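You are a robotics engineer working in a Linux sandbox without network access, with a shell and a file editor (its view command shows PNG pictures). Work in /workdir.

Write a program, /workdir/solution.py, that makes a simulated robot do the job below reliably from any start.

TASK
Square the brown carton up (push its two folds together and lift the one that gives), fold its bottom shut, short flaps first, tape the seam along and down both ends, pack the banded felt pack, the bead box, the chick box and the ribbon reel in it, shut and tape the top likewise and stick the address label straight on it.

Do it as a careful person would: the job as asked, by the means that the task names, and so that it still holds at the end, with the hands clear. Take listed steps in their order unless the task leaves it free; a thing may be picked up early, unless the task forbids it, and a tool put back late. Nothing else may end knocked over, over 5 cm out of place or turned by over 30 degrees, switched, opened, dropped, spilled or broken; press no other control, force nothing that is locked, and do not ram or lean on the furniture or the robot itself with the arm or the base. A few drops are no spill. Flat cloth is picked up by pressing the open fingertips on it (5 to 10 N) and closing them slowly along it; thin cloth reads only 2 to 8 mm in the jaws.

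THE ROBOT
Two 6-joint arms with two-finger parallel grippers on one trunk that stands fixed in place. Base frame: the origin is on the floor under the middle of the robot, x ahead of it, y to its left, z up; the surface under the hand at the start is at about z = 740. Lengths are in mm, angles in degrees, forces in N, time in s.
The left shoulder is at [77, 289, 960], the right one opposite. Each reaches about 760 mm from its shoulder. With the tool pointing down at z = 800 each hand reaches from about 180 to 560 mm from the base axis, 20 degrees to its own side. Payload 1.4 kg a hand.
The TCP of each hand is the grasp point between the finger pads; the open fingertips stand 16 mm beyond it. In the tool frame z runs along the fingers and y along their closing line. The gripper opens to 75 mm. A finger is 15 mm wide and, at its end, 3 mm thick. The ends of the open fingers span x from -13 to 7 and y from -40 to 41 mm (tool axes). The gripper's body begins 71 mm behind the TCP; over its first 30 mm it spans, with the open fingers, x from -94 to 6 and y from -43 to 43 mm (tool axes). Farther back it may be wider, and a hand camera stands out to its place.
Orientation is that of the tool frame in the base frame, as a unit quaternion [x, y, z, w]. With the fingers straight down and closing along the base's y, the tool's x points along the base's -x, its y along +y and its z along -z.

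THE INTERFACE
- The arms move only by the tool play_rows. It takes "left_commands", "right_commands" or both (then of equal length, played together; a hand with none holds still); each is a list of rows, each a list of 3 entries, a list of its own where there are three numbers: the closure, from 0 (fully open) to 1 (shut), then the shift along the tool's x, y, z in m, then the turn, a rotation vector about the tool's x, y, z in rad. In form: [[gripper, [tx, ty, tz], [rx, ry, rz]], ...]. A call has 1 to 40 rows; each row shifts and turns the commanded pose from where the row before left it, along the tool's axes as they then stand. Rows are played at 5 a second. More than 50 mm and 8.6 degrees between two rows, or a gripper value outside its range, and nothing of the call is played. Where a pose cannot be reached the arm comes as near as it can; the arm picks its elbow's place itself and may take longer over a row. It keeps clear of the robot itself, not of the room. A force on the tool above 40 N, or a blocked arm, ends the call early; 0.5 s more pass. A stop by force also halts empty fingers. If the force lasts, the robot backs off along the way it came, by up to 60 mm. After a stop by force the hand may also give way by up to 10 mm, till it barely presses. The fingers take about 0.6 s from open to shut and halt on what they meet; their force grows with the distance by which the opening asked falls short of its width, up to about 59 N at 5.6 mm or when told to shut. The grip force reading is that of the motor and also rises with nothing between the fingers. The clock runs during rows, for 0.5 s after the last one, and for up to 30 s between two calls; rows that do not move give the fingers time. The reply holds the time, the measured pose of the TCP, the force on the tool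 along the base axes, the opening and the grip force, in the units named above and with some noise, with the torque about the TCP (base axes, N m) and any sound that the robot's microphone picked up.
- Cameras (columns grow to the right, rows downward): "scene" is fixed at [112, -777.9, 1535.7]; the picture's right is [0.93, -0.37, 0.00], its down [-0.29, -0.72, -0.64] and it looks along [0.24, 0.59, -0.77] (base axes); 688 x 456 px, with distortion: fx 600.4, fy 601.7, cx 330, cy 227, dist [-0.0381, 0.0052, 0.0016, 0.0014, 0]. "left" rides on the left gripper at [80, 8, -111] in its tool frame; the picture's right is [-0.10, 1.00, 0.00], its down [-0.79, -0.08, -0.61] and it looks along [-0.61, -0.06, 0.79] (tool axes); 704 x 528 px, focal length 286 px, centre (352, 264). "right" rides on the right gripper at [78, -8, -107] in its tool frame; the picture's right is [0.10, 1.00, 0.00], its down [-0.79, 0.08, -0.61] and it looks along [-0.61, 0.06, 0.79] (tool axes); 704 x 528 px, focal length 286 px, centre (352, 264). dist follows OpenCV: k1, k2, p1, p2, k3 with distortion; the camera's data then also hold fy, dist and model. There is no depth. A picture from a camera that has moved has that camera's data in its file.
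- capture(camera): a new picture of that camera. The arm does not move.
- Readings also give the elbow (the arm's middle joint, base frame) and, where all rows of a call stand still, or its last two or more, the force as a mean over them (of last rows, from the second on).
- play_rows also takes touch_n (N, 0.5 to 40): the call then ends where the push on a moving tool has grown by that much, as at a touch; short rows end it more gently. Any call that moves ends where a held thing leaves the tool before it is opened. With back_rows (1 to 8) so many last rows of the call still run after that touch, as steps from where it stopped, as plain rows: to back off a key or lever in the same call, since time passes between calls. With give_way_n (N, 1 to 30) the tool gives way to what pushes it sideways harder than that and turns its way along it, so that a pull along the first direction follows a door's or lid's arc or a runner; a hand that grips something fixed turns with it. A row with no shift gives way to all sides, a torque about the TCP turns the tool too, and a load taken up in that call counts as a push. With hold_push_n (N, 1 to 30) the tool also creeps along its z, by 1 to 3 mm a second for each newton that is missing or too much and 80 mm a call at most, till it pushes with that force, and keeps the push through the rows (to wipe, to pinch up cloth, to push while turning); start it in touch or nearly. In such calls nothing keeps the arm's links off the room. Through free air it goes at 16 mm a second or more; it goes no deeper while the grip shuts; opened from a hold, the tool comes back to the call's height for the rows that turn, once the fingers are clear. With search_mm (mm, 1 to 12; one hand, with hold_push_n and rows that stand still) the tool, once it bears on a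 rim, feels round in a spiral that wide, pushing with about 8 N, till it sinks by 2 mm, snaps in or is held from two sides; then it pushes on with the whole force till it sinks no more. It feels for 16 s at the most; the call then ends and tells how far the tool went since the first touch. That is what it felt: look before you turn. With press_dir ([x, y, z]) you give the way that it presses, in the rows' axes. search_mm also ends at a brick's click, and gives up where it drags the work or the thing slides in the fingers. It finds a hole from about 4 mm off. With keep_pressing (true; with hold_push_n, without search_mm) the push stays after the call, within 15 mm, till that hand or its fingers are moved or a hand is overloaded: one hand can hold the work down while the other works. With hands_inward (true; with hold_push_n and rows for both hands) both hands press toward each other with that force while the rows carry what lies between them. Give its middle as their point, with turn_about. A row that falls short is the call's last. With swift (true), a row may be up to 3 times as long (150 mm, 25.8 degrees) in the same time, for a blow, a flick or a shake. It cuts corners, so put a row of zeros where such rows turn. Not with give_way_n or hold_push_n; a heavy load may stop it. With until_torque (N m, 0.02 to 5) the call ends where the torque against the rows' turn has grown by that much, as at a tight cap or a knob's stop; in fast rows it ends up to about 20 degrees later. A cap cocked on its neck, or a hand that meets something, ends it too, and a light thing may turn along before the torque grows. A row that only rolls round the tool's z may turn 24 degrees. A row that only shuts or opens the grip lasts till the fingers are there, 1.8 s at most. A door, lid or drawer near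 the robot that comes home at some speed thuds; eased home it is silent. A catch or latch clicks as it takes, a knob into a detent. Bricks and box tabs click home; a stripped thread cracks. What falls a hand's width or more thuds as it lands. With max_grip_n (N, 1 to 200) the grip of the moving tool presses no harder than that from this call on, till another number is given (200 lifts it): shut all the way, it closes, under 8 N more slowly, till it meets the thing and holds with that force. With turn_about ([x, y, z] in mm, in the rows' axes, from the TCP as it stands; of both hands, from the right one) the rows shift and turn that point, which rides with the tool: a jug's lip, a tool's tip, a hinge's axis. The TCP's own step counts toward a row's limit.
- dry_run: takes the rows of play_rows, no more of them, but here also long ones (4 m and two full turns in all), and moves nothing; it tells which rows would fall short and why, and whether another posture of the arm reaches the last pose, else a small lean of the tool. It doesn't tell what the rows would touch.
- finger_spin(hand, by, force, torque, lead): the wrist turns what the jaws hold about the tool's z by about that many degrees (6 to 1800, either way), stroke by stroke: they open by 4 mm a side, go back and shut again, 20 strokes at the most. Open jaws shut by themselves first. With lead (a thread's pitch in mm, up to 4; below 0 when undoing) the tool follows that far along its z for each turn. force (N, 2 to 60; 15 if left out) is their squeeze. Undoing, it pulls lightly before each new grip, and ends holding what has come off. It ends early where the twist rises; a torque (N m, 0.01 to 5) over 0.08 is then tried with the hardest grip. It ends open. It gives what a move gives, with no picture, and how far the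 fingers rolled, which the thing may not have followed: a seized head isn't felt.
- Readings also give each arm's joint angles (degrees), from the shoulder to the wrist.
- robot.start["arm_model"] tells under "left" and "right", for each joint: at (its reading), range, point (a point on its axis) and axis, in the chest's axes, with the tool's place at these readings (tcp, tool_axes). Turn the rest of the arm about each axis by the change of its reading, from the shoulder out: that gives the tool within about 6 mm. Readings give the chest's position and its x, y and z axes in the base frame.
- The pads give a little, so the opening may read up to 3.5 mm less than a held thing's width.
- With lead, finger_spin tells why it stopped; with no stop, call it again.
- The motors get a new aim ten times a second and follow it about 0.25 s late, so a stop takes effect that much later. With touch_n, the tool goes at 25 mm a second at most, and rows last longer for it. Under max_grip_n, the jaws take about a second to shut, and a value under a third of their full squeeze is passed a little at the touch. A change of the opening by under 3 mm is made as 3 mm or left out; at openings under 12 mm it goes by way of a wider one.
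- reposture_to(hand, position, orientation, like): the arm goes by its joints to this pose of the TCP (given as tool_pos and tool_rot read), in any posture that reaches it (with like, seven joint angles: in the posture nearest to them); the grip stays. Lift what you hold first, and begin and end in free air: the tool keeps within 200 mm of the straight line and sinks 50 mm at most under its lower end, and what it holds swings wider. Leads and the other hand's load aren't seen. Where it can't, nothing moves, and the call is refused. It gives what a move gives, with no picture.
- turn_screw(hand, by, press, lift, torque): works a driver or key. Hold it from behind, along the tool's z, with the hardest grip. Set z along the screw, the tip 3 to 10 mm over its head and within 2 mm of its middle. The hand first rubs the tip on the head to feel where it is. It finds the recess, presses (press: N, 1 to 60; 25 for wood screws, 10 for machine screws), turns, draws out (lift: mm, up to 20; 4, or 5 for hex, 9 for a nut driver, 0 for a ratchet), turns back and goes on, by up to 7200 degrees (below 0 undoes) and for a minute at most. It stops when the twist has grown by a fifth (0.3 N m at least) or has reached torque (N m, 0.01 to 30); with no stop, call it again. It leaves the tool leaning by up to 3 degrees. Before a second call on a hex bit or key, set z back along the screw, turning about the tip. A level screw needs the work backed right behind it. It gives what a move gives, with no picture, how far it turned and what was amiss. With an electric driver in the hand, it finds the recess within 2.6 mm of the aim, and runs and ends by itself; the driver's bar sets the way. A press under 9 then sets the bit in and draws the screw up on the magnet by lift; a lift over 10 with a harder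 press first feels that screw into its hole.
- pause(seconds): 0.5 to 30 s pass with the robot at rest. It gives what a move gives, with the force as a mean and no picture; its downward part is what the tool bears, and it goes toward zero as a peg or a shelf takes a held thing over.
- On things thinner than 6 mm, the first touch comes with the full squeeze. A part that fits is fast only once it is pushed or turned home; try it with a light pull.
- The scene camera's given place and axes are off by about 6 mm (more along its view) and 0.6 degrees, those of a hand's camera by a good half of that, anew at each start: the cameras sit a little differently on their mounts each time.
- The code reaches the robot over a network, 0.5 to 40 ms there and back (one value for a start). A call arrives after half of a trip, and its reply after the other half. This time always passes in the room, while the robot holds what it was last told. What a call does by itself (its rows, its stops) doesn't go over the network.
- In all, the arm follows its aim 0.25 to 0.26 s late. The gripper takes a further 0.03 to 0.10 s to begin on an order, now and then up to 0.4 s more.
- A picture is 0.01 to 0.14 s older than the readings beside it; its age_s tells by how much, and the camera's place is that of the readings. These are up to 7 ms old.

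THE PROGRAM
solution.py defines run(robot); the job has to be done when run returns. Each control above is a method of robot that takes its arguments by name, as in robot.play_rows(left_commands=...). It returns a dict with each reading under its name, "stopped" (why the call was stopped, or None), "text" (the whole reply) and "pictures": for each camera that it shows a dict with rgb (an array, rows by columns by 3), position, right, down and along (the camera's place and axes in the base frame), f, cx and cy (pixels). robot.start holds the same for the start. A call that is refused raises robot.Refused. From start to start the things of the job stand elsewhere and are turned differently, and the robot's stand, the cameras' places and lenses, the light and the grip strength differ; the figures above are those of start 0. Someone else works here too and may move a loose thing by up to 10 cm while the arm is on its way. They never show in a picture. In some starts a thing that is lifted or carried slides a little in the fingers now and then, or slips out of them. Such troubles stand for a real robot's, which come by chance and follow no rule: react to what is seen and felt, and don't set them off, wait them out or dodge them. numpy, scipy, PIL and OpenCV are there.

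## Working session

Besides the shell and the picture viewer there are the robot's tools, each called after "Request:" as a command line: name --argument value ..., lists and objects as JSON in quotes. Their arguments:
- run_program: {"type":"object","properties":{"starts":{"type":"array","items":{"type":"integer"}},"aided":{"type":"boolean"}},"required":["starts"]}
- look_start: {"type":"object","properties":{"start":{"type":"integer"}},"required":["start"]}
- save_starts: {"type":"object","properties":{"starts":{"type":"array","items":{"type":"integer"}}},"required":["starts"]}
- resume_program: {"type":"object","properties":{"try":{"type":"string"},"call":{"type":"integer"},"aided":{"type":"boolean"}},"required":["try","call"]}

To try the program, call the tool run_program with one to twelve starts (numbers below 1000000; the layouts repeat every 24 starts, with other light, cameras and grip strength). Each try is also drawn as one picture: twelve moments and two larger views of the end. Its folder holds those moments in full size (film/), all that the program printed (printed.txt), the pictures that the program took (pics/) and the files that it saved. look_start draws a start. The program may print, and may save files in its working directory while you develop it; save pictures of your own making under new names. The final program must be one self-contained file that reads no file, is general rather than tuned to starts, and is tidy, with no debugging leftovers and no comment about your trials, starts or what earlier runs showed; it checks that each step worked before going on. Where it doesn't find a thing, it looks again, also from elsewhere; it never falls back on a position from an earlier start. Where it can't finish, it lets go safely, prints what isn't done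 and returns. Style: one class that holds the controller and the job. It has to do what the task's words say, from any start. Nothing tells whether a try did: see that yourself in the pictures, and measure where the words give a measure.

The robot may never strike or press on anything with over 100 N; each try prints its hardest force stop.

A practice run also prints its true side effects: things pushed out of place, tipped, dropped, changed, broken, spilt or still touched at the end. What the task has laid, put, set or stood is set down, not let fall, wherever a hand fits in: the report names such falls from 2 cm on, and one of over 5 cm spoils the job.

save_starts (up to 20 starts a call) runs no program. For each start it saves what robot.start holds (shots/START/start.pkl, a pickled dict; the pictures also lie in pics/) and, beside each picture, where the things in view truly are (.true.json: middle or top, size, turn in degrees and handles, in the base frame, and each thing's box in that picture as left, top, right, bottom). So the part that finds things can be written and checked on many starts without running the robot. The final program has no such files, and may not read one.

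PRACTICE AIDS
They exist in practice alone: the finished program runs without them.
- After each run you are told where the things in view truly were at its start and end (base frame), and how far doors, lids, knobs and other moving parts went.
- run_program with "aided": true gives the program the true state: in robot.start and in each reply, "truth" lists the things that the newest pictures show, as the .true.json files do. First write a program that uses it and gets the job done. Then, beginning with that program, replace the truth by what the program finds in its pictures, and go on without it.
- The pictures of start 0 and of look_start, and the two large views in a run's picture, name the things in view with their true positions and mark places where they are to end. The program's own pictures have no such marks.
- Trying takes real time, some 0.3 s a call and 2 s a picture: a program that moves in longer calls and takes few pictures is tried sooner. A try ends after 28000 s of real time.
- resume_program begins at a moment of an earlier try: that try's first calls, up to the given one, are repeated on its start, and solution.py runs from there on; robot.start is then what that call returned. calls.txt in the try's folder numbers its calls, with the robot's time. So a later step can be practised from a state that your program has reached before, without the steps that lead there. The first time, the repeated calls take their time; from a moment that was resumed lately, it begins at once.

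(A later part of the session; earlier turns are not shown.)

View /workdir/v/o.png

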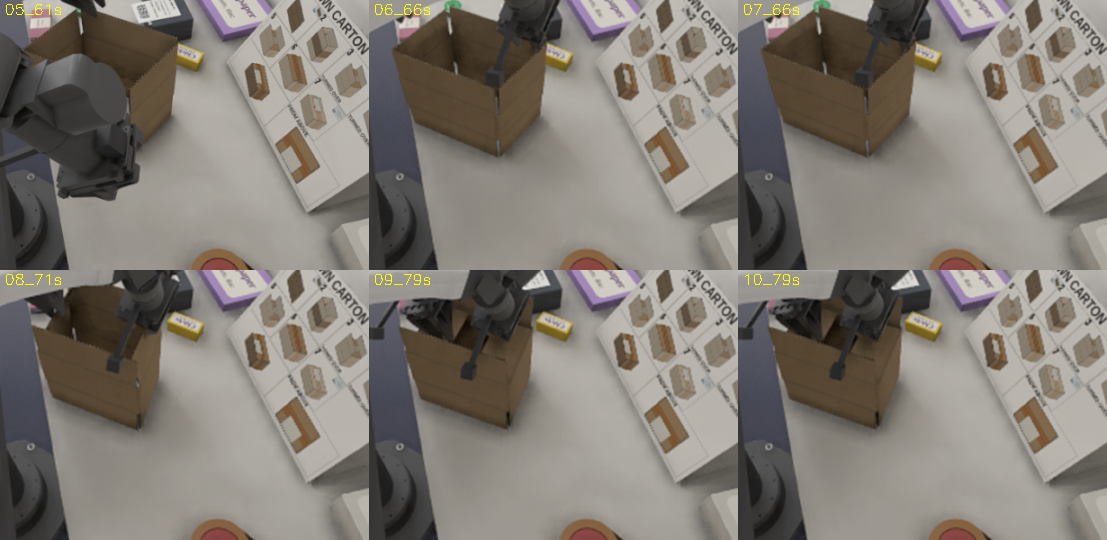

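```bash
cd /workdir
cat > src/40_square.py <<'E'

    # ------------------------------------------------------------------ squaring the carton

    def squaring(self, flat, steps, heights):
        """Ways on which the fingertips push the two folds together while the right one follows its fold up.

        The hands lean, with the jaws so far open that one fingertip stands on the table while the other is level with
        the fold. A step holds the wall's angle, the push, the right hand's lift, a gap to the folds and a slide.
        """
        origin, (along, away, _) = flat[0], flat[1].T
        deg, push, lift, gap, slide = np.array(steps, float).T
        low = origin + times(slide - HALF_LENGTH, along) + CARD * Z
        high = low + times(2 * HALF_LENGTH + 2 * HALF_WIDTH * cos(deg), along) + times(2 * HALF_WIDTH * sin(deg), Z)
        diagonal, risen, slope = unit(high - low), np.clip((deg - 20) / 70, 0, 1.3), np.tan(np.radians(GAUGE_LEAN))
        plans = {"left": (low - times(gap, along), times(slope + 0.8 * risen, along) + times(0.15 * risen, away),
                          times(push * (diagonal @ along), along) - times(3 * (gap <= 0), Z)),
                 "right": (high + times(gap, along), times(0.45 * risen, away) - slope * along,
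                           times(lift, Z) - times(push, diagonal))}
        ways = {}
        for hand, (place, lean, force) in plans.items():
            q = self.solve(hand, place + times(heights[hand], Z), frame(lean - Z, -away), GAUGE_TIP[hand])
            ways[hand] = dict(q=q, aims=self.loaded(hand, q, force, GAUGE_TIP[hand]), opening=GAUGE[hand])
        return ways

    def open_up(self, flat, slide):
        """Push the folds together, lift the right one past the square and slide the carton to where it has room."""
        ways = self.squaring(flat, [(2, 0, 0, 14, 0)] * 3, dict.fromkeys(SIDE, vec(55, 20, -11)))
        self.arrive(ways)
        self.follow(ways, [1, 2], mm=6)
        heights = {hand: self.pose(hand, point=GAUGE_TIP[hand])[0][2] - self.pose(hand, ways[hand]["q"][2], GAUGE_TIP[hand])[0][2] - 11
                   for hand in SIDE}
        steps = [(deg, push, lift, 0, 0) for deg, push, lift in (
            (2, 0, -3), (2, 3, -3), (2, 6, -2), (2, 12, 0), (2, 18, 1), (5, 18, 1), (9, 18, 1), (13, 14, 1), (20, 9, 0),
            (30, 6, 0), (45, 4, 0), (60, 4, 0))]
        steps += [(deg, 4, 0, 0, share * slide) for deg, share in ((70, 0.25), (80, 0.5), (90, 0.75), (98, 1), (105, 1))]
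        self.follow(self.squaring(flat, steps, heights), range(len(steps)), deg=2.5)
        return flat[0] + slide * flat[1][:, 0], flat[1]

    def overbend(self, flat, most):
        """The right fingertip bends the walls far past the square, so that they spring back to it."""
        origin, (along, away, _) = flat[0], flat[1].T
        self.lift_off("left", 70 * Z - 90 * along)
        self.park("left")
        deg = np.r_[np.linspace(112, most, 5), np.linspace(most - 10, 88, 6)]
        radius = 2 * HALF_WIDTH + np.where(np.arange(11) > 4, 1.2 * np.maximum(125 - deg, 0), 0)
        place = origin + times(HALF_LENGTH + radius * cos(deg), along) + times(CARD + radius * sin(deg), Z)
        q = self.solve("right", place, self.pose("right")[1], GAUGE_TIP["right"])
        force = times(np.where(np.arange(11) > 4, np.clip((deg - 105) / 12, 0, 3), 4), -Z)
        ways = {"right": dict(q=q, aims=self.loaded("right", q, force, GAUGE_TIP["right"]))}
        self.track(ways, [0, 1, 2, 3, 4, 4], gain=0.5, mm=12)
        self.call("pause", seconds=20)
        self.follow(ways, range(5, 11), mm=18)
        self.lift_off("right", 30 * Z + 60 * along)
E
python3 - <<'E'
s=open('/workdir/src/20_carton.py').read()
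s=s.replace('''FLAPS = {''','''GAUGE_LEAN = 24.0
GAUGE = {hand: fold / sin(GAUGE_LEAN) - 6 for hand, fold in (("left", 4.0), ("right", 9.2))}
GAUGE_TIP = {hand: vec(-3, -SIDE[hand] * (GAUGE[hand] / 2 + 3), 16) for hand in SIDE}
FLAPS = {''',1)
open('/workdir/src/20_carton.py','w').write(s)
s=open('/workdir/src/60_fold.py').read()
s=s.replace("hook_knot(box, hand, deg, 58, force, blocks, 30, 1.5 * skew, rise)","hook_knot(box, hand, deg, 55, force, blocks, 30, 0.9 * skew, rise)")
open('/workdir/src/60_fold.py','w').write(s)
s=open('/workdir/dev.py').read()
s=s.replace("for h in W],end=' '); s.show()","for h in SIDE if h in W],end=' '); s.show()")
s=s.replace("    def true_gun(s):","    def true_flat(s):\n        t=s.T['brown carton']; return A(*t['centre'][:2],740),turn(Z,t['yaw'])\n    def true_gun(s):")
open('/workdir/dev.py','w').write(s)
E
cat > solution.py <<'E'
import sys; sys.path.insert(0,'/workdir')
from x3 import *
@guarded
def run(robot):
    g=Dev(robot,CAL1,at=1); g.true_things(); explain(g); WORK=((400,-100),140)
    g.watch=1; flat=g.open_up(g.true_flat(),70); g.overbend(flat,146); g.watch=0
    g.blocks['carton']=whole_carton(lying(flat[0][:2],90),(FLAP,FLAP)); g.park('right'); g.call('pause',seconds=3)
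    start=g.show('a') if robot else lying((432,-176),91)
    g.stand_up(start,standing(*WORK,127),(FLAP,FLAP))
    def box(n=None): b=g.show(n); return upright(*b) if robot else upright(*standing(*WORK,124))
    b=box('s1'); g.watch=1; g.fold_short(b,g.true_skew() if robot else 13); g.crease_short(box()); box('s2')
E
./fk.sh 60 | grep -v BOX
```

```text
(no output)
```

Request:
run_program --starts '[1]' --aided true

```text
start 1: the program ran to its end; ended at 14 s after 3 calls; force stops 1, the hardest at 40 N; side effects: post carton right is still touched; post carton back is still touched; post carton left is still touched; picture: runs/077_start1/film.png
truly, at the start (base frame, mm): brown carton middle [433.0, -105.0, 742.0], turned -90.0 degrees; banded felt pack middle [288.0, 242.0, 753.0], turned 80.0 degrees; brown carton inside top [391.0, -105.0, 818.0], turned -90.0 degrees; bead box middle [372.0, 131.0, 754.0], turned 160.0 degrees; chick box middle [629.0, 25.0, 757.0], turned 136.0 degrees; ribbon reel middle [415.0, 279.0, 752.0], turned 103.0 degrees; address label middle [588.0, 155.0, 815.0], turned -90.0 degrees; brown carton left bottom flap middle [351.0, -70.0, 748.0], turned to 0.0 degrees (shut 90.0, open 0.0); brown carton front bottom flap middle [347.0, -105.0, 742.0], turned to 0.0 degrees (shut 90.0, open 0.0); brown carton left wall middle [433.0, -70.0, 748.0], turned to 2.0 degrees (shut 90.0, open 0.0); brown carton back bottom flap middle [347.0, -255.0, 751.0], turned to 0.0 degrees (shut 90.0, open 0.0); brown carton back wall middle [433.0, -255.0, 751.0], turned to 178.0 degrees (shut 90.0, open 0.0); brown carton right bottom flap middle [351.0, -290.0, 744.0], turned to -0.0 degrees (shut 90.0, open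 0.0); brown carton left top flap middle [515.0, -70.0, 748.0], turned to 0.0 degrees (shut 90.0, open 0.0); brown carton front top flap middle [519.0, -105.0, 742.0], turned to 0.0 degrees (shut 90.0, open 0.0); brown carton right wall middle [433.0, -290.0, 744.0], turned to 2.0 degrees (shut 90.0, open 0.0)
truly, at the end (base frame, mm): brown carton middle [439.0, -123.0, 744.0], turned -93.0 degrees; banded felt pack middle [288.0, 242.0, 753.0], turned 80.0 degrees; brown carton inside top [396.0, -122.0, 821.0], turned -93.0 degrees; bead box middle [372.0, 131.0, 754.0], turned 160.0 degrees; chick box middle [629.0, 25.0, 757.0], turned 136.0 degrees; ribbon reel middle [415.0, 279.0, 752.0], turned 103.0 degrees; address label middle [588.0, 155.0, 815.0], turned -90.0 degrees; brown carton left wall middle [443.0, -32.0, 821.0], turned to 75.1 degrees (shut 90.0, open 0.0); brown carton right wall middle [433.0, -255.0, 816.0], turned to 75.1 degrees (shut 90.0, open 0.0); brown carton left top flap middle [525.0, -36.0, 821.0], turned to 0.0 degrees (shut 90.0, open 0.0); brown carton left bottom flap middle [360.0, -28.0, 821.0], turned to 0.0 degrees (shut 90.0, open 0.0); brown carton right bottom flap middle [350.0, -251.0, 815.0], turned to -0.0 degrees (shut 90.0, open 0.0); brown carton back wall middle [437.0, -164.0, 892.0], turned to 104.9 degrees (shut 90.0, open 0.0); brown carton right top flap middle [515.0, -259.0, 815.0], turned to -0.0 degrees (shut 90.0, open 0.0); brown carton back bottom flap middle [350.0, -160.0, 892.0], turned to 0.0 degrees (shut 90.0, open 0.0); brown carton front top flap middle [525.0, -127.0, 744.0], turned to 0.0 degrees (shut 90.0, open 0.0)
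truly, parts that move: brown carton left bottom flap turns from 90 (shut) to 0 (open) degrees: 0 at the start, 0 to 0 on the way, 0 at the end; brown carton front bottom flap turns from 90 (shut) to 0 (open) degrees: 0 at the start, 0 to 0 on the way, 0 at the end; brown carton left wall turns from 90 (shut) to 0 (open) degrees: 2 at the start, 2 to 75.1 on the way, 75.1 at the end; brown carton back bottom flap turns from 90 (shut) to 0 (open) degrees: 0 at the start, 0 to 0 on the way, 0 at the end; brown carton back wall turns from 90 (shut) to 0 (open) degrees: 178 at the start, 104.9 to 178 on the way, 104.9 at the end; brown carton right bottom flap turns from 90 (shut) to 0 (open) degrees: -0 at the start, -0 to -0 on the way, -0 at the end; brown carton left top flap turns from 90 (shut) to 0 (open) degrees: 0 at the start, 0 to 0 on the way, 0 at the end; brown carton front top flap turns from 90 (shut) to 0 (open) degrees: 0 at the start, 0 to 0 on the way, 0 at the end
```

```bash
cd /workdir; cut -c1-170 $(./last.sh)/log.txt | head -50
```

```text
k2 [4 -2 6][0 -1 -2] [0 -1 11][-0 1 -4]   2   5.3 BOX [433 -180 746] az90 x[0.00 -1.00 -0.00]z[1.00 0.00 0.00] rw:2
  !! 3 stopped in row 40 (left hand): the force on the tool passed its limit at 40 N (the readings are from after the stop); the commanded pose is now the measured one {'
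Traceback (most recent call last):
  File "/workdir/dev.py", line 116, in run
    try: f(robot)
         ~^^^^^^^
  File "solution.py", line 6, in run
    g.watch=1; flat=g.open_up(g.true_flat(),70); g.overbend(flat,146); g.watch=0
                    ~~~~~~~~~^^^^^^^^^^^^^^^^^^
  File "/workdir/core.py", line 662, in open_up
    self.follow(self.squaring(flat, steps, heights), range(len(steps)), deg=2.5)
    ~~~~~~~~~~~^^^^^^^^^^^^^^^^^^^^^^^^^^^^^^^^^^^^^^^^^^^^^^^^^^^^^^^^^^^^^^^^^
  File "/workdir/dev.py", line 71, in follow
    super().follow(W,ks,*a,**k)
    ~~~~~~~~~~~~~~^^^^^^^^^^^^^
  File "/workdir/core.py", line 616, in follow
    raise Trouble("an arm was stopped at its work")
dev.Trouble: an arm was stopped at its work
```

```bash
cd /workdir; grep '!!' runs/077_start1/log.txt | cut -c170-600; python3 - <<'E'
import sys; sys.path.insert(0,'/workdir')
from x3 import *
import glob
print(glob.glob('runs/077_start1/state/*'))
st=load_state(77,3); r=st['reading']; print({k:v for k,v in r.items() if k.startswith(('left','right'))})
g=Dev(None,CAL1,at=(77,3))
for h in SIDE:
    p,R=g.pose(h,None,GAUGE_TIP[h]); print(h,f1(p),f2(R[:,2])); c,rr=g.balls(h,g.angles(h)); i=(c[:,2]-rr).argmin(); print(f0(c[i]),rr[i])
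E
python3 tile.py o 3 0.9 $(ls runs/077_start1/film/*.png | sed -n '7,12p' | sed 's/$/:150,50,560,350/')
```

```text
'stops so far': '1, the hardest at 40 N'}
['runs/077_start1/state/1.pk', 'runs/077_start1/state/2.pk', 'runs/077_start1/state/3.pk']
{'left_tool_pos': [448.3, 0.3, 753.1], 'left_tool_rot': [-0.05, 0.912, -0.405, 0.033], 'left_force': [0.8, -0.1, 0.0], 'left_moment': [0.01, 0.02, 0.04], 'left_grip_width': 3.7, 'left_grip_force': 0.1, 'left_joint angles': [22.5, 55.3, 0.0, 94.0, 1.4, 50.1, 39.6], 'left_elbow': [279.0, 209.1, 1110.1], 'right_tool_pos': [423.9, -287.6, 895.1], 'right_tool_rot': [0.044, 0.968, 0.205, 0.139], 'right_force': [-2.2, -0.7, -0.3], 'right_moment': [0.03, 0.01, -0.01], 'right_grip_width': 17.0, 'right_grip_force': 0.0, 'right_joint angles': [-9.2, 19.3, 0.0, 104.2, 42.3, 64.8, -0.8], 'right_elbow': [166.0, -317.1, 1208.9], "left joints allow a turn about the tool's z of": [160.0, -80.0], "right joints allow a turn about the tool's z of": [120.0, -120.0]}
left [447.8 -13.3 741.3] [0.12 -0.74 -0.67]
[439 -7 736] 2.0
right [430.8 -274.8 890.9] [0.37 0.36 -0.85]
[422 -294 881] 2.0
```

View /workdir/v/o.png

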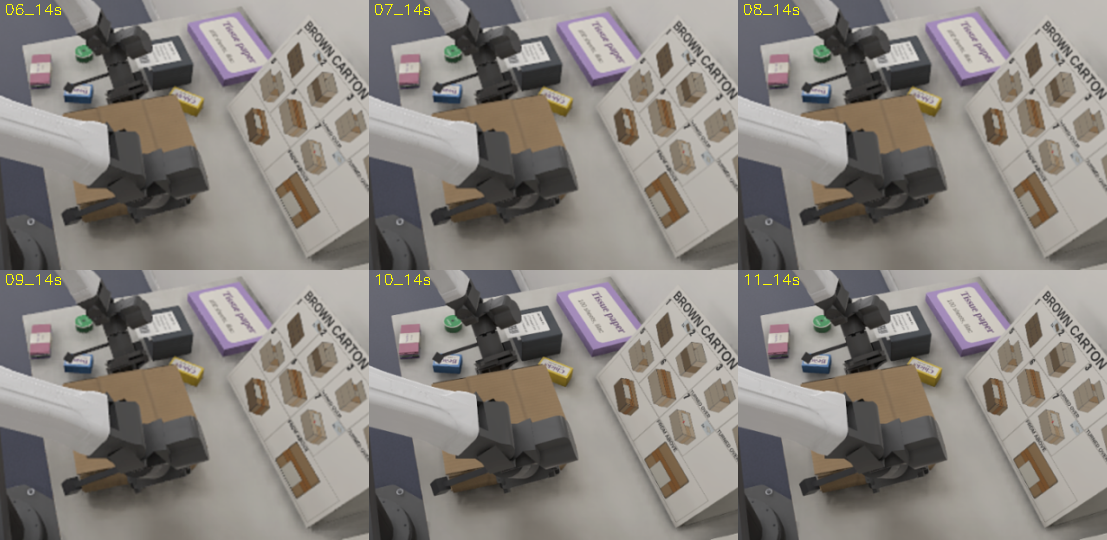

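```bash
cd /workdir; python3 - <<'E'
s=open('/workdir/src/40_square.py').read()
s=s.replace('''        plans = {"left": (low - times(gap, along), times(slope + 0.8 * risen, along) + times(0.15 * risen, away),
                          times(push * (diagonal @ along), along) - times(3 * (gap <= 0), Z)),''','''        climb = np.clip(deg - 55, 0, 20)
        plans = {"left": (low + times(climb * cos(deg) - gap, along) + times(climb * sin(deg), Z),
                          times(slope + 0.8 * risen, along) + times(0.15 * risen, away),
                          times(push * (diagonal @ along), along) - times(3 * (gap <= 0) * (deg < 50), Z)),''')
s=s.replace('''((70, 0.25), (80, 0.5), (90, 0.75), (98, 1), (105, 1))''','''((70, 0), (80, 0), (88, 0.5), (96, 1), (105, 1))''')
open('/workdir/src/40_square.py','w').write(s)
E
./fk.sh 60 | grep -v BOX
```

```text
Traceback (most recent call last):
  File "/workdir/dev.py", line 116, in run
    try: f(robot)
         ~^^^^^^^
  File "/workdir/solution.py", line 9, in run
    g.stand_up(start,standing(*WORK,127),(FLAP,FLAP))
    ~~~~~~~~~~^^^^^^^^^^^^^^^^^^^^^^^^^^^^^^^^^^^^^^^
  File "/workdir/core.py", line 747, in stand_up
    self.arrive(ways)
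    ~~~~~~~~~~~^^^^^^
  File "/workdir/core.py", line 600, in arrive
    self.travel({hand: way["q"][0] + self.sag[hand] for hand, way in ways.items()},
    ~~~~~~~~~~~^^^^^^^^^^^^^^^^^^^^^^^^^^^^^^^^^^^^^^^^^^^^^^^^^^^^^^^^^^^^^^^^^^^^
  File "/workdir/core.py", line 585, in travel
    raise Trouble("there is no free way for the arms")
dev.Trouble: there is no free way for the arms
```

Request:
run_program --starts '[1]' --aided true

```text
start 1: the program ran to its end; ended at 136 s after 48 calls; force stops 0; side effects: none; picture: runs/078_start1/film.png
truly, at the start (base frame, mm): brown carton middle [433.0, -105.0, 742.0], turned -90.0 degrees; banded felt pack middle [288.0, 242.0, 753.0], turned 80.0 degrees; brown carton inside top [391.0, -105.0, 818.0], turned -90.0 degrees; bead box middle [372.0, 131.0, 754.0], turned 160.0 degrees; chick box middle [629.0, 25.0, 757.0], turned 136.0 degrees; ribbon reel middle [415.0, 279.0, 752.0], turned 103.0 degrees; address label middle [588.0, 155.0, 815.0], turned -90.0 degrees; brown carton left bottom flap middle [351.0, -70.0, 748.0], turned to 0.0 degrees (shut 90.0, open 0.0); brown carton front bottom flap middle [347.0, -105.0, 742.0], turned to 0.0 degrees (shut 90.0, open 0.0); brown carton left wall middle [433.0, -70.0, 748.0], turned to 2.0 degrees (shut 90.0, open 0.0); brown carton back bottom flap middle [347.0, -255.0, 751.0], turned to 0.0 degrees (shut 90.0, open 0.0); brown carton back wall middle [433.0, -255.0, 751.0], turned to 178.0 degrees (shut 90.0, open 0.0); brown carton right bottom flap middle [351.0, -290.0, 744.0], turned to -0.0 degrees (shut 90.0, open 0.0); brown carton left top flap middle [515.0, -70.0, 748.0], turned to 0.0 degrees (shut 90.0, open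 0.0); brown carton front top flap middle [519.0, -105.0, 742.0], turned to 0.0 degrees (shut 90.0, open 0.0); brown carton right wall middle [433.0, -290.0, 744.0], turned to 2.0 degrees (shut 90.0, open 0.0)
truly, at the end (base frame, mm): brown carton middle [349.0, -157.0, 864.0], turned -43.0 degrees; banded felt pack middle [288.0, 242.0, 753.0], turned 80.0 degrees; brown carton inside top [401.0, -101.0, 906.0], turned -43.0 degrees; bead box middle [372.0, 131.0, 754.0], turned 160.0 degrees; chick box middle [629.0, 25.0, 757.0], turned 136.0 degrees; ribbon reel middle [415.0, 279.0, 752.0], turned 103.0 degrees; address label middle [588.0, 155.0, 815.0], turned -90.0 degrees; brown carton right bottom flap middle [454.0, -150.0, 908.0], turned to 90.9 degrees (shut 90.0, open 0.0); brown carton left bottom flap middle [346.0, -49.0, 908.0], turned to 89.8 degrees (shut 90.0, open 0.0); brown carton front bottom flap middle [349.0, -158.0, 950.0], turned to -1.4 degrees (shut 90.0, open 0.0); brown carton right wall middle [482.0, -175.0, 864.0], turned to 91.3 degrees (shut 90.0, open 0.0); brown carton left wall middle [318.0, -24.0, 864.0], turned to 91.3 degrees (shut 90.0, open 0.0); brown carton back bottom flap middle [453.0, -39.0, 950.0], turned to -5.8 degrees (shut 90.0, open 0.0); brown carton back wall middle [451.0, -42.0, 864.0], turned to 88.7 degrees (shut 90.0, open 0.0); brown carton right top flap middle [482.0, -175.0, 782.0], turned to 0.0 degrees (shut 90.0, open 0.0); brown carton left top flap middle [318.0, -24.0, 782.0], turned to -0.0 degrees (shut 90.0, open 0.0)
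truly, parts that move: brown carton left bottom flap turns from 90 (shut) to 0 (open) degrees: 0 at the start, 0 to 147.9 on the way, 89.8 at the end; brown carton front bottom flap turns from 90 (shut) to 0 (open) degrees: 0 at the start, -5.4 to 0.6 on the way, -1.4 at the end; brown carton left wall turns from 90 (shut) to 0 (open) degrees: 2 at the start, 2 to 135 on the way, 91.3 at the end; brown carton back bottom flap turns from 90 (shut) to 0 (open) degrees: 0 at the start, -18.4 to 0 on the way, -5.8 at the end; brown carton back wall turns from 90 (shut) to 0 (open) degrees: 178 at the start, 45 to 178 on the way, 88.7 at the end; brown carton right bottom flap turns from 90 (shut) to 0 (open) degrees: -0 at the start, -0 to 150.6 on the way, 90.9 at the end; brown carton left top flap turns from 90 (shut) to 0 (open) degrees: 0 at the start, 0 to 0 on the way, -0 at the end; brown carton front top flap turns from 90 (shut) to 0 (open) degrees: 0 at the start, 0 to 1.6 on the way, 1.2 at the end
```

```bash
cd /workdir; cut -c1-170 $(./last.sh)/log.txt | head -50
```

```text
k2 [4 -2 6][0 -1 -2] [0 -1 11][-0 1 -4]   2   5.3 BOX [433 -180 746] az90 x[0.00 -1.00 -0.00]z[1.00 0.00 0.00] rw:2
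k16 [-0 -4 -2][-0 -2 1] [-4 12 1][-0 -0 -2]   4  16.3 BOX [429 -147 824] az91 x[0.02 -1.00 -0.09]z[1.00 0.02 0.00] rw:114
k0 [-1 3 3][0 -0 -5]   7  22.5 BOX [428 -143 813] az92 x[0.03 -1.00 -0.00]z[1.00 0.03 0.00] rw:113
k1 [-3 4 1][0 -1 -5]   8  23.4 BOX [428 -132 807] az91 x[0.03 -1.00 0.00]z[1.00 0.03 -0.00] rw:123
k2 [-5 5 -1][0 -2 -4]   9  24.4 BOX [427 -122 799] az92 x[0.03 -1.00 -0.00]z[1.00 0.03 0.00] rw:132
k3 [9 -9 10][2 2 -10]  10  25.3 BOX [427 -125 796] az92 x[0.03 -1.00 0.00]z[1.00 0.03 -0.00] rw:135
k4 [23 -1 26][3 4 -15]  11  26.4 BOX [441 -103 796] az92 x[0.04 -1.00 0.00]z[1.00 0.04 0.00] rw:135
k4 [23 -1 27][3 4 -15]  12  27.1 BOX [441 -103 796] az92 x[0.04 -1.00 0.00]z[1.00 0.04 -0.00] rw:135
k10 [-1 2 -2][-1 -1 1]  14  50.3 BOX [425 -180 818] az89 x[-0.01 -1.00 0.00]z[1.00 -0.01 0.00] rw:93
 18  57.1 BOX [425 -180 818] az89 x[-0.01 -1.00 -0.00]z[1.00 -0.01 -0.00] rw:93
 26  77.3 BOX [406 -102 864] az140  bbf:-3 rw:89
k1 [0 -2 0][-0 0 0] [1 2 1][0 -0 -0]  28  84.1 BOX [406 -102 864] az140  bbf:-3 rw:89
k2 [3 -2 -0][-0 0 1] [-3 1 -5][-1 -0 1]  29  85.2 BOX [405 -101 864] az140  bbf:-3 lbf:1 rbf:1 rw:88
k3 [-1 2 -0][1 -1 -0] [1 -3 -5][-2 1 2]  30  86.1 BOX [404 -101 864] az140  bbf:-3 lbf:7 rbf:5 rw:88
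k4 [-4 3 1][3 -3 -2] [5 -6 -3][-3 2 0]  31  87.4 BOX [404 -100 864] az140  bbf:-3 lbf:18 rbf:13 rw:87
k5 [-2 1 -1][3 -2 -3] [10 -7 3][-4 3 -2]  32  88.5 BOX [402 -96 864] az140  bbf:-3 fbf:-2 lbf:41 rbf:20 rw:84
k6 [-5 2 2][3 -2 -5] [5 -0 2][-4 2 -3]  33  89.7 BOX [402 -96 864] az140  bbf:-3 fbf:-4 lbf:53 rbf:49 rw:84
k7 [-5 3 8][3 -3 -9] [6 -0 7][-2 2 -5]  34  90.8 BOX [403 -96 864] az140  bbf:-6 fbf:-5 lbf:64 rbf:66 rw:85
k8 [-2 2 -3][0 -0 -5] [4 -1 3][-1 1 -5]  35  91.9 BOX [403 -97 864] az139  bbf:-6 fbf:-2 lbf:93 rbf:91 rw:87
k11 [-1 -2 -8][-1 1 2] [2 2 -1][0 -1 0]  37  96.5 BOX [403 -97 864] az139  bbf:-6 fbf:-2 lbf:53 rbf:48 rw:87
 37  96.5 BOX [403 -97 864] az139  bbf:-6 fbf:-2 lbf:53 rbf:48 rw:87
k1 [0 1 -3][-0 0 0] [-3 -1 3][1 0 -2]  39 103.9 BOX [404 -97 864] az139  bbf:-6 fbf:-2 lbf:57 rbf:62 rw:87
k2 [3 -4 1][-1 1 -2] [6 11 -1][-0 -2 -3]  40 105.4 BOX [402 -98 864] az139  bbf:-6 fbf:-2 lbf:84 rbf:94 rw:88
k3 [3 -3 1][-1 0 -4] [2 3 -4][-0 -2 -4]  41 106.6 BOX [399 -101 864] az137  bbf:-6 fbf:-2 lbf:100 rbf:114 rw:90
k4 [-1 -0 -2][-0 1 -3] [-5 -5 -4][-0 -1 -3]  42 107.5 BOX [399 -101 864] az137  bbf:-6 fbf:-2 lbf:120 rbf:126 rw:90
k5 [-1 1 2][-0 0 -4] [-0 -1 1][0 -1 -3]  43 109.3 BOX [398 -100 864] az137  fbf:-1 ftf:2 lbf:146 rbf:150 rw:92
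k5 [-1 0 1][-0 0 -5] [-1 -1 0][0 -1 -3]  44 110.0 BOX [398 -100 864] az137  fbf:-1 ftf:2 lbf:148 rbf:150 rw:92
k4 [0 3 -12][-0 1 -0] [-12 -4 -13][1 0 1]  46 133.6 BOX [399 -99 864] az137  fbf:-1 ftf:1 lbf:129 rbf:130 rw:92
k0 [0 1 -7][-0 0 2] [0 2 -6][-0 0 2]  47 135.7 BOX [400 -100 864] az137  bbf:-6 fbf:-1 lbf:90 rbf:91 rw:91
 48 135.7 BOX [400 -100 864] az137  bbf:-6 fbf:-1 lbf:90 rbf:91 rw:91
```

```bash
cd /workdir; cat > /tmp/r1.py <<'E'
import sys; sys.path.insert(0,'/workdir')
from x3 import *
g=Dev(None,CAL1,at=(78,18)); start=lying((432,-176),91); ends=(FLAP,FLAP); g.blocks['carton']=whole_carton(start,ends)
w=g.plan_stand('left',start,standing((400,-100),140,127),ends); q=w['q'][0]
print(w['cost'],f0(q),f0(g.pose('left',q)[0]),g.clearance('left',q,g.surroundings(),64),[(n,round(float(g.clearance('left',q,[b],64)))) for n,b in g.blocks.items()],g.arms_gap('left',q,g.angles('right')))
print(f0(g.angles('left')),g.clearance('left',g.angles('left'),g.surroundings()))
for i in range(5):
    t=time.time(); r=g.route('left',q,g.angles('right'),g.surroundings(),64); print(r is not None,time.time()-t)
E
python3 /tmp/r1.py
```

```text
13.422698390230606 [68 19 138 -50 100 -63] [299 -115 922] 11.240509033203125 [('table', 144), ('stand', 55), ('banded felt pack', 192), ('bead box', 156), ('chick box', 299), ('ribbon reel', 259), ('feeder', 239), ('carton', 11)] 225.24898893595338
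[-20 -10 100 60 90 1] 156.1986083984375
True 1.3516881465911865
False 2.655625104904175
True 0.6646380424499512
False 2.5946407318115234
False 2.569227933883667
```

```bash
cd /workdir; python3 - <<'E'
s=open('/workdir/src/30_control.py').read()
old=s[s.index('    def route('):s.index('    # ------------------------------------------------------------------ moving')]
new='''    def route(self, hand, goal, other_q, blocks, opening):
        """Knots of a way through free air from where the arm is to the goal, or None."""
        other = self.balls(OTHER[hand], other_q)

        def gaps(q):
            balls = self.balls(hand, q, opening)
            return np.minimum((block_gaps(balls[0], blocks) - balls[1]).min(-1), ball_gaps(balls, other) - ARMS_APART + 15)

        def way_out(q):
            position, axes = self.pose(hand, q)
            ends = self.solve(hand, position + 55 * np.vstack([-axes[:, 2], Z, unit(self.random.normal(size=(60, 3)))]), axes)
            room = np.minimum(gaps(q + (ends - q) * vec(0.15, 0.3, 0.5, 1)[:, None, None]), 40).sum(0)
            return ends[np.argmax(np.where(margin(ends) > min(3, margin(q)), room, -np.inf))] if gaps(q) < 28 else q

        def rate(vias):
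            knots = np.concatenate([np.broadcast_to(first, (len(vias), 1, 6)), vias, np.broadcast_to(last, (len(vias), 1, 6))], 1)
            legs = np.diff(knots, axis=1)
            gap = gaps(knots[:, :-1, None] + legs[:, :, None] * np.linspace(0, 1, 10, endpoint=False)[:, None])
            length = np.linalg.norm(legs * vec(2, 2, 1.5, 1, 1, 0.7), axis=-1)
            crowding = (np.maximum(35 - gap, 0) ** 2).mean(2) * (length + 3) / 150
            return (length + crowding).sum(1) + 30 * np.maximum(least + 8 - gap.min((1, 2)), 0)

        start = self.angles(hand)
        if gaps(blend([start, goal], np.linspace(0, 1, 60))).min() > min(28, gaps(np.array([start, goal])).min() - 1):
            return np.array([goal])
        first, last = way_out(start), way_out(goal)
        least = min(10, gaps(np.array([first, last])).min() - 8)
        for attempt in range(6):
            vias, cost = blend([first, last], vec(0.25, 0.5, 0.75)), np.inf
            for spread in (22 + 8 * attempt, 20, 14, 14, 9, 9, 6, 6, 4):
                noise = self.random.normal(size=(32, 3, 6)) * 0.6 + self.random.normal(size=(32, 1, 6)) * 0.8
                noise *= self.random.random((32, 3, 1)) * (self.random.random((32, 1, 6)) < 0.7)
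                trials = np.clip(np.vstack([[vias], vias + spread * noise]), LOWEST + 5, HIGHEST - 5)
                vias = trials[rate(trials).argmin()]
            knots = np.vstack([first, vias, last])
            if gaps(blend(knots, np.linspace(0, 4, 150))).min() > least:
                return np.vstack([knots, goal])
        return None

'''
s=s.replace(old,new).replace("vias, cost = blend([first, last], vec(0.25, 0.5, 0.75)), np.inf","vias = blend([first, last], vec(0.25, 0.5, 0.75))")
open('/workdir/src/30_control.py','w').write(s)
s=open('/workdir/src/40_square.py').read()
s=s.replace('def overbend(self, flat, most):','def overbend(self, flat):').replace("np.r_[np.linspace(112, most, 5), np.linspace(most - 10, 88, 6)]","vec(112, 120, 127, 133, 137, 128, 120, 112, 104, 96, 88)").replace("self.track(ways, [0, 1, 2, 3, 4, 4], gain=0.5, mm=12)","self.track(ways, [0, 1, 2, 3, 4, 4], gain=0.5, most=7, mm=12)")
open('/workdir/src/40_square.py','w').write(s)
E
python3 /tmp/r1.py
cat > solution.py <<'E'
import sys; sys.path.insert(0,'/workdir')
from x3 import *
@guarded
def run(robot):
    g=Dev(robot,CAL1,at=(78,48)); explain(g); WORK=((400,-100),140)
    def box(n=None): b=g.show(n); return upright(*b)
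    g.fold_long(box()); b=box('s4')
    g.blocks['carton']=whole_carton(b,(FLAP,56))
    gun=g.true_gun() if robot else (A(612,-560,769),turn(Z,5)); d=g.gun_swing(gun); gun2=g.swing_gun(gun,d)
    if robot: gun2=g.true_gun()
    g.take_gun(gun2); g.mem['gun2']=gun2; g.mem['gun0']=gun; g.watch=1; g.tape(b); g.watch=0; g.lay_gun(gun2); b=box('s5')
    goal=lying((440,-110),110)
    g.watch=2; g.lay_down(b,goal,(FLAP,2)); g.watch=0
    c,B=g.show('s6'); start=(c,B*A(1,-1,-1)) if robot else goal
    g.stand_up(start,standing(*WORK,53),(FLAP,2)); g.show('s7')
E
./fk.sh 80 | grep -v BOX | grep -v tau
```

```text
13.422698390230606 [68 19 138 -50 100 -63] [299 -115 922] 11.240509033203125 [('table', 144), ('stand', 55), ('banded felt pack', 192), ('bead box', 156), ('chick box', 299), ('ribbon reel', 259), ('feeder', 239), ('carton', 11)] 225.24898893595338
[-20 -10 100 60 90 1] 156.1986083984375
True 0.7068958282470703
True 0.6170926094055176
True 0.6193704605102539
True 0.6627476215362549
True 0.646754264831543
 no way left
   knot 0 reach 150 free 150 apart 1 rigid 1 margin 55 gap 25 arms 36 [55 25 86 31 99 -62]
   knot 1 reach 181 free 181 apart 33 rigid 1 margin 59 gap 25 arms 49 [49 26 90 26 83 -53]
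   knot 2 reach 182 free 179 apart 2 rigid 0 margin 53 gap 25 arms 41 [55 27 93 23 99 -62]
```

Request:
resume_program --try "078_start1" --call 48 --aided true

```text
start 1: the program ran to its end; ended at 320 s after 92 calls; force stops 0; side effects: none; picture: runs/079_start1/film.png
truly, at the start (base frame, mm): brown carton middle [433.0, -105.0, 742.0], turned -90.0 degrees; banded felt pack middle [288.0, 242.0, 753.0], turned 80.0 degrees; brown carton inside top [391.0, -105.0, 818.0], turned -90.0 degrees; bead box middle [372.0, 131.0, 754.0], turned 160.0 degrees; chick box middle [629.0, 25.0, 757.0], turned 136.0 degrees; ribbon reel middle [415.0, 279.0, 752.0], turned 103.0 degrees; address label middle [588.0, 155.0, 815.0], turned -90.0 degrees; brown carton left bottom flap middle [351.0, -70.0, 748.0], turned to 0.0 degrees (shut 90.0, open 0.0); brown carton front bottom flap middle [347.0, -105.0, 742.0], turned to 0.0 degrees (shut 90.0, open 0.0); brown carton left wall middle [433.0, -70.0, 748.0], turned to 2.0 degrees (shut 90.0, open 0.0); brown carton back bottom flap middle [347.0, -255.0, 751.0], turned to 0.0 degrees (shut 90.0, open 0.0); brown carton back wall middle [433.0, -255.0, 751.0], turned to 178.0 degrees (shut 90.0, open 0.0); brown carton right bottom flap middle [351.0, -290.0, 744.0], turned to -0.0 degrees (shut 90.0, open 0.0); brown carton left top flap middle [515.0, -70.0, 748.0], turned to 0.0 degrees (shut 90.0, open 0.0); brown carton front top flap middle [519.0, -105.0, 742.0], turned to 0.0 degrees (shut 90.0, open 0.0); brown carton right wall middle [433.0, -290.0, 744.0], turned to 2.0 degrees (shut 90.0, open 0.0)
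truly, at the end (base frame, mm): brown carton middle [349.0, -167.0, 864.0], turned -33.0 degrees; banded felt pack middle [288.0, 242.0, 753.0], turned 80.0 degrees; brown carton inside top [391.0, -102.0, 906.0], turned -33.0 degrees; bead box middle [372.0, 131.0, 754.0], turned 160.0 degrees; chick box middle [629.0, 25.0, 757.0], turned 136.0 degrees; ribbon reel middle [415.0, 279.0, 752.0], turned 103.0 degrees; address label middle [588.0, 155.0, 815.0], turned -90.0 degrees; brown carton back wall middle [432.0, -37.0, 864.0], turned to 90.0 degrees (shut 90.0, open 0.0); brown carton back top flap middle [432.0, -38.0, 778.0], turned to 1.3 degrees (shut 90.0, open 0.0); brown carton back bottom flap middle [412.0, -69.0, 912.0], turned to 90.3 degrees (shut 90.0, open 0.0); brown carton left wall middle [297.0, -41.0, 864.0], turned to 90.0 degrees (shut 90.0, open 0.0); brown carton left bottom flap middle [329.0, -62.0, 908.0], turned to 90.2 degrees (shut 90.0, open 0.0); brown carton left top flap middle [297.0, -41.0, 782.0], turned to 0.0 degrees (shut 90.0, open 0.0); brown carton front bottom flap middle [370.0, -135.0, 912.0], turned to 90.3 degrees (shut 90.0, open 0.0); brown carton right bottom flap middle [453.0, -142.0, 908.0], turned to 90.3 degrees (shut 90.0, open 0.0); brown carton right wall middle [485.0, -163.0, 864.0], turned to 90.0 degrees (shut 90.0, open 0.0)
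truly, parts that move: brown carton left bottom flap turns from 90 (shut) to 0 (open) degrees: 0 at the start, 0 to 147.9 on the way, 90.2 at the end; brown carton front bottom flap turns from 90 (shut) to 0 (open) degrees: 0 at the start, -5.4 to 90.4 on the way, 90.3 at the end; brown carton left wall turns from 90 (shut) to 0 (open) degrees: 2 at the start, 2 to 135 on the way, 90 at the end; brown carton back bottom flap turns from 90 (shut) to 0 (open) degrees: 0 at the start, -18.4 to 90.4 on the way, 90.3 at the end; brown carton back wall turns from 90 (shut) to 0 (open) degrees: 178 at the start, 45 to 178 on the way, 90 at the end; brown carton right bottom flap turns from 90 (shut) to 0 (open) degrees: -0 at the start, -0 to 150.6 on the way, 90.3 at the end; brown carton left top flap turns from 90 (shut) to 0 (open) degrees: 0 at the start, 0 to 0 on the way, 0 at the end; brown carton front top flap turns from 90 (shut) to 0 (open) degrees: 0 at the start, -0.1 to 1.6 on the way, 1 at the end
/workdir/core.py:49: RuntimeWarning: invalid value encountered in divide
  return v / np.linalg.norm(v, axis=-1, keepdims=True)
  r = _umath_linalg.det(a, signature=signature)
```

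```bash
cd /workdir; cut -c1-175 $(./last.sh)/log.txt | grep -v knot | head -70
```

```text
 48 135.7 BOX [400 -100 864] az137  bbf:-6 fbf:-1 lbf:90 rbf:91 rw:91
 62 171.9 BOX [399 -98 864] az138  bbf:43 btf:1 fbf:49 lbf:90 rbf:91 rw:90
k1 [1 -0 2][-0 0 -0]  76 201.5 BOX [400 -98 864] az138  bbf:44 btf:1 fbf:49 lbf:90 rbf:91 rw:90
k2 [-3 7 -4][0 -1 -7]  77 203.6 BOX [400 -98 864] az138  bbf:59 btf:1 fbf:64 lbf:90 rbf:91 rw:90
k3 [-4 8 -6][0 -2 -11]  78 205.3 BOX [399 -99 864] az138  bbf:75 btf:1 fbf:79 lbf:90 rbf:91 rw:90
k4 [-7 7 -8][1 -2 -16]  79 207.0 BOX [399 -99 864] az138  bbf:90 fbf:90 lbf:90 rbf:91 rw:90
 81 215.1 -145  -5  -3 at [-144 1 -12] tau-2 F [0.2 0.8 1.5] sh [0 0 0] slip [0 -0 1] box [-0 1 -0] 138 bbf:90 fbf:90 lbf:90 rbf:91 rw:90 gap111
 82 216.2 -134  -5  -3 at [-135 0 -5] tau-3 F [0.2 0.5 1.3] sh [0 0 0] slip [1 -0 2] box [-0 1 -0] 138 bbf:90 fbf:90 lbf:90 rbf:91 rw:90 gap104
 83 218.0 -125  -5  -3 at [-126 0 -4] tau-3 F [3.0 -0.0 0.9] sh [-1 0 0] slip [0 1 1] box [-0 1 -0] 138 bbf:90 fbf:90 lbf:90 rbf:91 rw:90 gap96
 84 219.1 -125  -5  -3 at [-125 0 -5] tau-3 F [4.4 -0.3 0.6] sh [1 0 0] slip [-0 2 2] box [-0 1 -0] 138 bbf:90 fbf:90 lbf:90 rbf:91 rw:90 gap95
 85 220.2 -125  -5  -3 at [-123 -0 -5] tau-3 F [5.9 -0.5 0.5] sh [3 0 0] slip [-0 2 2] box [-0 1 -0] 138 bbf:90 fbf:90 lbf:90 rbf:91 rw:90 gap94
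 86 221.5 -125  12  -3 at [-123 0 7] tau-3 F [5.6 0.3 1.6] sh [2 0 0] slip [0 3 2] box [-0 1 -0] 138 bbf:90 fbf:90 lbf:90 rbf:91 rw:90 gap99
 87 223.0 -125  30  -3 at [-123 -1 28] tau-3 F [5.1 0.8 2.3] sh [2 0 0] slip [-0 2 1] box [-0 1 -0] 138 bbf:90 fbf:90 lbf:90 rbf:91 rw:90 gap103
 88 224.1 -125  43  -3 at [-124 -1 42] tau-3 F [4.5 1.1 2.5] sh [2 0 0] slip [0 2 1] box [-0 1 -0] 138 bbf:90 fbf:90 lbf:90 rbf:91 rw:90 gap100
 89 225.6 -125  48  -3 at [-123 -2 53] tau-3 F [1.8 0.5 1.5] sh [3 0 0] slip [0 1 1] box [-0 1 -0] 138 bbf:90 fbf:90 lbf:90 rbf:91 rw:90 gap98
 90 226.7 -127  58  -3 at [-116 -0 59] tau-2 F [0.5 0.2 1.0] sh [3 0 0] slip [0 0 1] box [-0 1 -0] 138 bbf:90 fbf:90 lbf:90 rbf:91 rw:90 gap93
 91 227.7 -122  62  -3 at [-114 -0 60] tau-2 F [0.7 0.6 1.4] sh [3 0 0] slip [0 1 2] box [-0 1 -0] 138 bbf:90 fbf:90 lbf:90 rbf:91 rw:90 gap91
 92 229.6 -106  61  -3 at [-109 2 61] tau-3 F [1.1 -0.1 -4.2] sh [3 0 -1] slip [-0 0 1] box [-0 1 -0] 138 bbf:90 fbf:90 lbf:90 rbf:91 rw:90 gap85
 93 231.3  -95  61  -3 at [-93 -0 60] tau-3 F [1.2 -0.2 -7.9] sh [3 0 -2] slip [-2 0 0] box [-0 1 -0] 138 bbf:90 fbf:90 lbf:90 rbf:91 rw:90 gap70
 94 232.6  -80  61  -3 at [-77 -2 60] tau-3 F [1.1 0.3 -8.6] sh [3 0 -2] slip [-2 1 1] box [-0 1 -0] 138 bbf:90 fbf:90 lbf:91 rbf:91 rw:90 gap53
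 97 240.8  -55  61 -12 at [-47 -1 59] tau-11 F [0.8 0.3 -8.1] sh [3 0 -3] slip [-3 0 1] box [-0 1 0] 138 bbf:90 fbf:90 lbf:91 rbf:91 rw:90 gap453
 98 242.9  -25  61 -22 at [-23 -3 60] tau-22 F [1.0 0.8 -7.6] sh [3 0 -2] slip [-2 -0 1] box [-0 1 -0] 138 bbf:90 fbf:90 lbf:91 rbf:91 rw:90 gap398
  !! 99  {'heard': 'rip, rip'}
 99 245.0    5  61 -32 at [6 -0 61] tau-32 F [1.0 0.7 -8.2] sh [3 0 -1] slip [-2 -1 1] box [-0 1 0] 138 bbf:90 fbf:90 lbf:91 rbf:91 rw:90 gap333
100 246.9   35  61 -42 at [37 0 62] tau-42 F [0.5 -0.2 -8.7] sh [3 0 0] slip [-1 -0 1] box [-0 1 0] 138 bbf:90 fbf:90 lbf:91 rbf:91 rw:90 gap270
101 248.8   65  61 -50 at [65 -0 61] tau-50 F [1.3 0.6 -7.3] sh [3 0 -1] slip [-1 -0 1] box [-0 1 0] 138 bbf:90 fbf:90 lbf:91 rbf:91 gap215
102 250.1   90  61 -52 at [89 2 60] tau-52 F [1.8 0.7 -7.8] sh [3 0 -1] slip [-0 -0 1] box [-0 1 0] 138 bbf:90 fbf:90 lbf:91 rbf:91 gap184
 no way left
k2 [-2 4 -11][0 -0 -13] 104 257.6 BOX [399 -99 864] az138  bbf:90 fbf:90 lbf:91 rbf:91 rw:90
105 258.8  104  61 -52 at [104 2 60] tau-52 F [1.9 0.5 -7.0] sh [3 0 -1] slip [-1 -0 1] box [-0 1 -0] 138 bbf:90 fbf:90 lbf:91 rbf:91 rw:90 gap53
106 259.9  109  61 -52 at [133 -6 45] tau-48 F [0.6 0.8 -2.1] sh [3 0 -1] slip [-1 -2 1] box [-0 1 -0] 138 bbf:90 fbf:90 lbf:91 rbf:91 rw:90 gap53
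107 261.0  120  61 -52 at [127 1 47] tau-51 F [1.1 1.5 1.3] sh [3 0 -1] slip [-1 -2 0] box [-0 1 -0] 138 bbf:90 fbf:90 lbf:91 rbf:91 rw:90 gap48
108 261.9  126  50 -52 at [125 5 46] tau-52 F [-0.2 0.5 0.2] sh [3 0 -1] slip [-1 -2 1] box [-0 1 -0] 138 bbf:90 fbf:90 lbf:91 rbf:91 rw:90 gap44
109 262.8  125  44 -52 at [122 4 43] tau-53 F [-1.7 0.2 0.1] sh [-3 0 -1] slip [-3 -4 1] box [-0 1 -0] 138 bbf:90 fbf:90 lbf:91 rbf:91 rw:90 gap43
110 264.1  125  41 -52 at [120 2 41] tau-53 F [-5.2 -0.4 -0.2] sh [-6 0 -1] slip [-4 -5 2] box [-0 1 -0] 138 bbf:90 fbf:90 lbf:91 rbf:91 rw:90 gap43
111 265.2  125  27 -52 at [120 -1 30] tau-52 F [-6.1 -1.1 -1.2] sh [-6 0 -1] slip [-2 -5 2] box [-0 1 -0] 138 bbf:90 fbf:90 lbf:91 rbf:91 rw:90 gap43
112 266.4  125  12 -52 at [120 -2 9] tau-51 F [-5.0 -0.3 -0.5] sh [-5 0 -1] slip [-2 -4 2] box [-0 1 -0] 138 bbf:90 fbf:90 lbf:91 rbf:91 rw:90 gap42
113 267.6  125  -1 -52 at [120 -2 -3] tau-52 F [-4.7 0.7 0.1] sh [-6 0 -1] slip [-2 -5 2] box [-1 0 -0] 138 bbf:90 fbf:90 lbf:91 rbf:91 rw:90 gap42
114 269.0  125  -1 -44 at [120 1 -4] tau-44 F [-3.5 0.7 0.4] sh [-6 0 -1] slip [-2 -4 1] box [-1 0 -0] 138 bbf:90 fbf:90 lbf:91 rbf:91 rw:90 gap53
  !! 115  {'heard': 'snap'}
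115 270.3  125  -2 -37 at [122 -1 -4] tau-37 F [-3.7 0.7 0.5] sh [-6 0 -1] slip [-2 -5 2] box [-1 0 -0] 138 bbf:90 btf:1 fbf:90 lbf:91 rbf:91 rw:90 gap58
116 272.0  130   0 -40 at [126 4 -7] tau-39 F [-0.1 0.6 1.3] sh [-6 0 -1] slip [0 -2 1] box [-1 0 -0] 138 bbf:90 btf:1 fbf:90 lbf:91 rbf:91 rw:90 gap56
117 273.5  165  40 -40 at [155 -1 41] tau-41 F [0.7 1.4 1.4] sh [-6 0 -1] slip [-0 -2 1] box [-1 0 -0] 138 bbf:90 btf:1 fbf:90 lbf:91 rbf:91 rw:90 gap52
124 293.3 BOX [400 -99 864] az138  ftf:1 rbf:91 rw:90
k1 [0 -2 3][-0 -0 0] [0 -1 -2][1 1 -0] 126 300.8 BOX [400 -99 864] az138  bbf:90 fbf:90 ftf:1 lbf:91 rbf:91 rw:90
k2 [-0 -5 7][6 -6 -0] [-3 4 2][-5 5 -0] 127 302.1 BOX [398 -99 865] az138  bbf:90 fbf:90 ftf:1 lbf:91 rbf:91 rw:90
k3 [0 -7 7][5 -4 1] [-2 3 0][-5 4 1] 128 303.3 BOX [398 -94 874] az140 x[0.77 -0.63 -0.10]z[-0.07 0.06 -1.00] bbf:90 fbf:90 lbf:90 rbf:91 rw:90
k4 [8 -16 29][1 -1 -0] [-23 23 8][-1 -0 1] 129 305.1 BOX [391 -102 864] az147  bbf:90 fbf:90 ftf:1 lbf:90 rbf:90 rw:90
k5 [12 -16 28][1 -1 -0] [-23 26 13][0 -1 1] 130 306.4 BOX [391 -102 864] az147  bbf:90 fbf:90 ftf:1 lbf:90 rbf:90 rw:90
k6 [13 -17 27][0 -1 -1] [-21 28 20][1 -1 0] 131 307.7 BOX [391 -102 864] az147  bbf:90 fbf:90 ftf:1 lbf:90 rbf:90 rw:90
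k7 [14 -15 22][0 -1 -1] [-19 28 22][1 -0 0] 132 309.0 BOX [391 -102 864] az147  bbf:90 fbf:90 ftf:1 lbf:90 rbf:90 rw:90
k8 [10 -13 16][0 -1 -0] [-17 28 21][-0 -1 -0] 133 310.3 BOX [391 -102 864] az147  bbf:90 fbf:90 ftf:1 lbf:90 rbf:90 rw:90
k9 [6 -11 13][0 -2 -0] [-16 29 21][-0 -0 -1] 134 311.9 BOX [391 -102 864] az147  bbf:90 btf:1 fbf:90 lbf:90 rbf:90 rw:90
k10 [7 -11 12][-1 -0 -1] [-17 25 15][1 1 -1] 135 313.6 BOX [391 -102 864] az147  bbf:90 btf:1 fbf:90 lbf:90 rbf:90 rw:90
k11 [7 -11 11][-0 -1 -1] [-16 26 12][0 1 -1] 136 314.7 BOX [391 -102 864] az147  bbf:90 btf:1 fbf:90 lbf:90 rbf:90 rw:90
k12 [-1 -1 3][-1 1 -1] [-2 3 1][1 -0 -0] 137 316.0 BOX [391 -102 864] az147  bbf:90 btf:1 lbf:90 rbf:90 rw:90
k13 [0 -2 2][-1 3 -1] [0 2 4][0 0 -0] 138 317.1 BOX [391 -102 864] az147  bbf:90 btf:1 lbf:90 rbf:90 rw:90
139 317.1 BOX [391 -102 864] az147  bbf:90 btf:1 lbf:90 rbf:90 rw:90
                      ~~~~~~~~~~~^^^^^^^^^^^^^^^^^^^^^^^^^^^^^^
  File "/workdir/core.py", line 689, in flight
    swing = Rotation.from_matrix(end_axes @ (turn(along, roll) @ axes).T).as_rotvec()
            ~~~~~~~~~~~~~~~~~~~~^^^^^^^^^^^^^^^^^^^^^^^^^^^^^^^^^^^^^^^^^
  File "scipy/spatial/transform/_rotation.pyx", line 1159, in scipy.spatial.transform._rotation.Rotation.from_matrix
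    u, s, vh = gufunc(a, signature=signature)
               ~~~~~~^^^^^^^^^^^^^^^^^^^^^^^^
    raise LinAlgError("SVD did not converge")
numpy.linalg.LinAlgError: SVD did not converge
```

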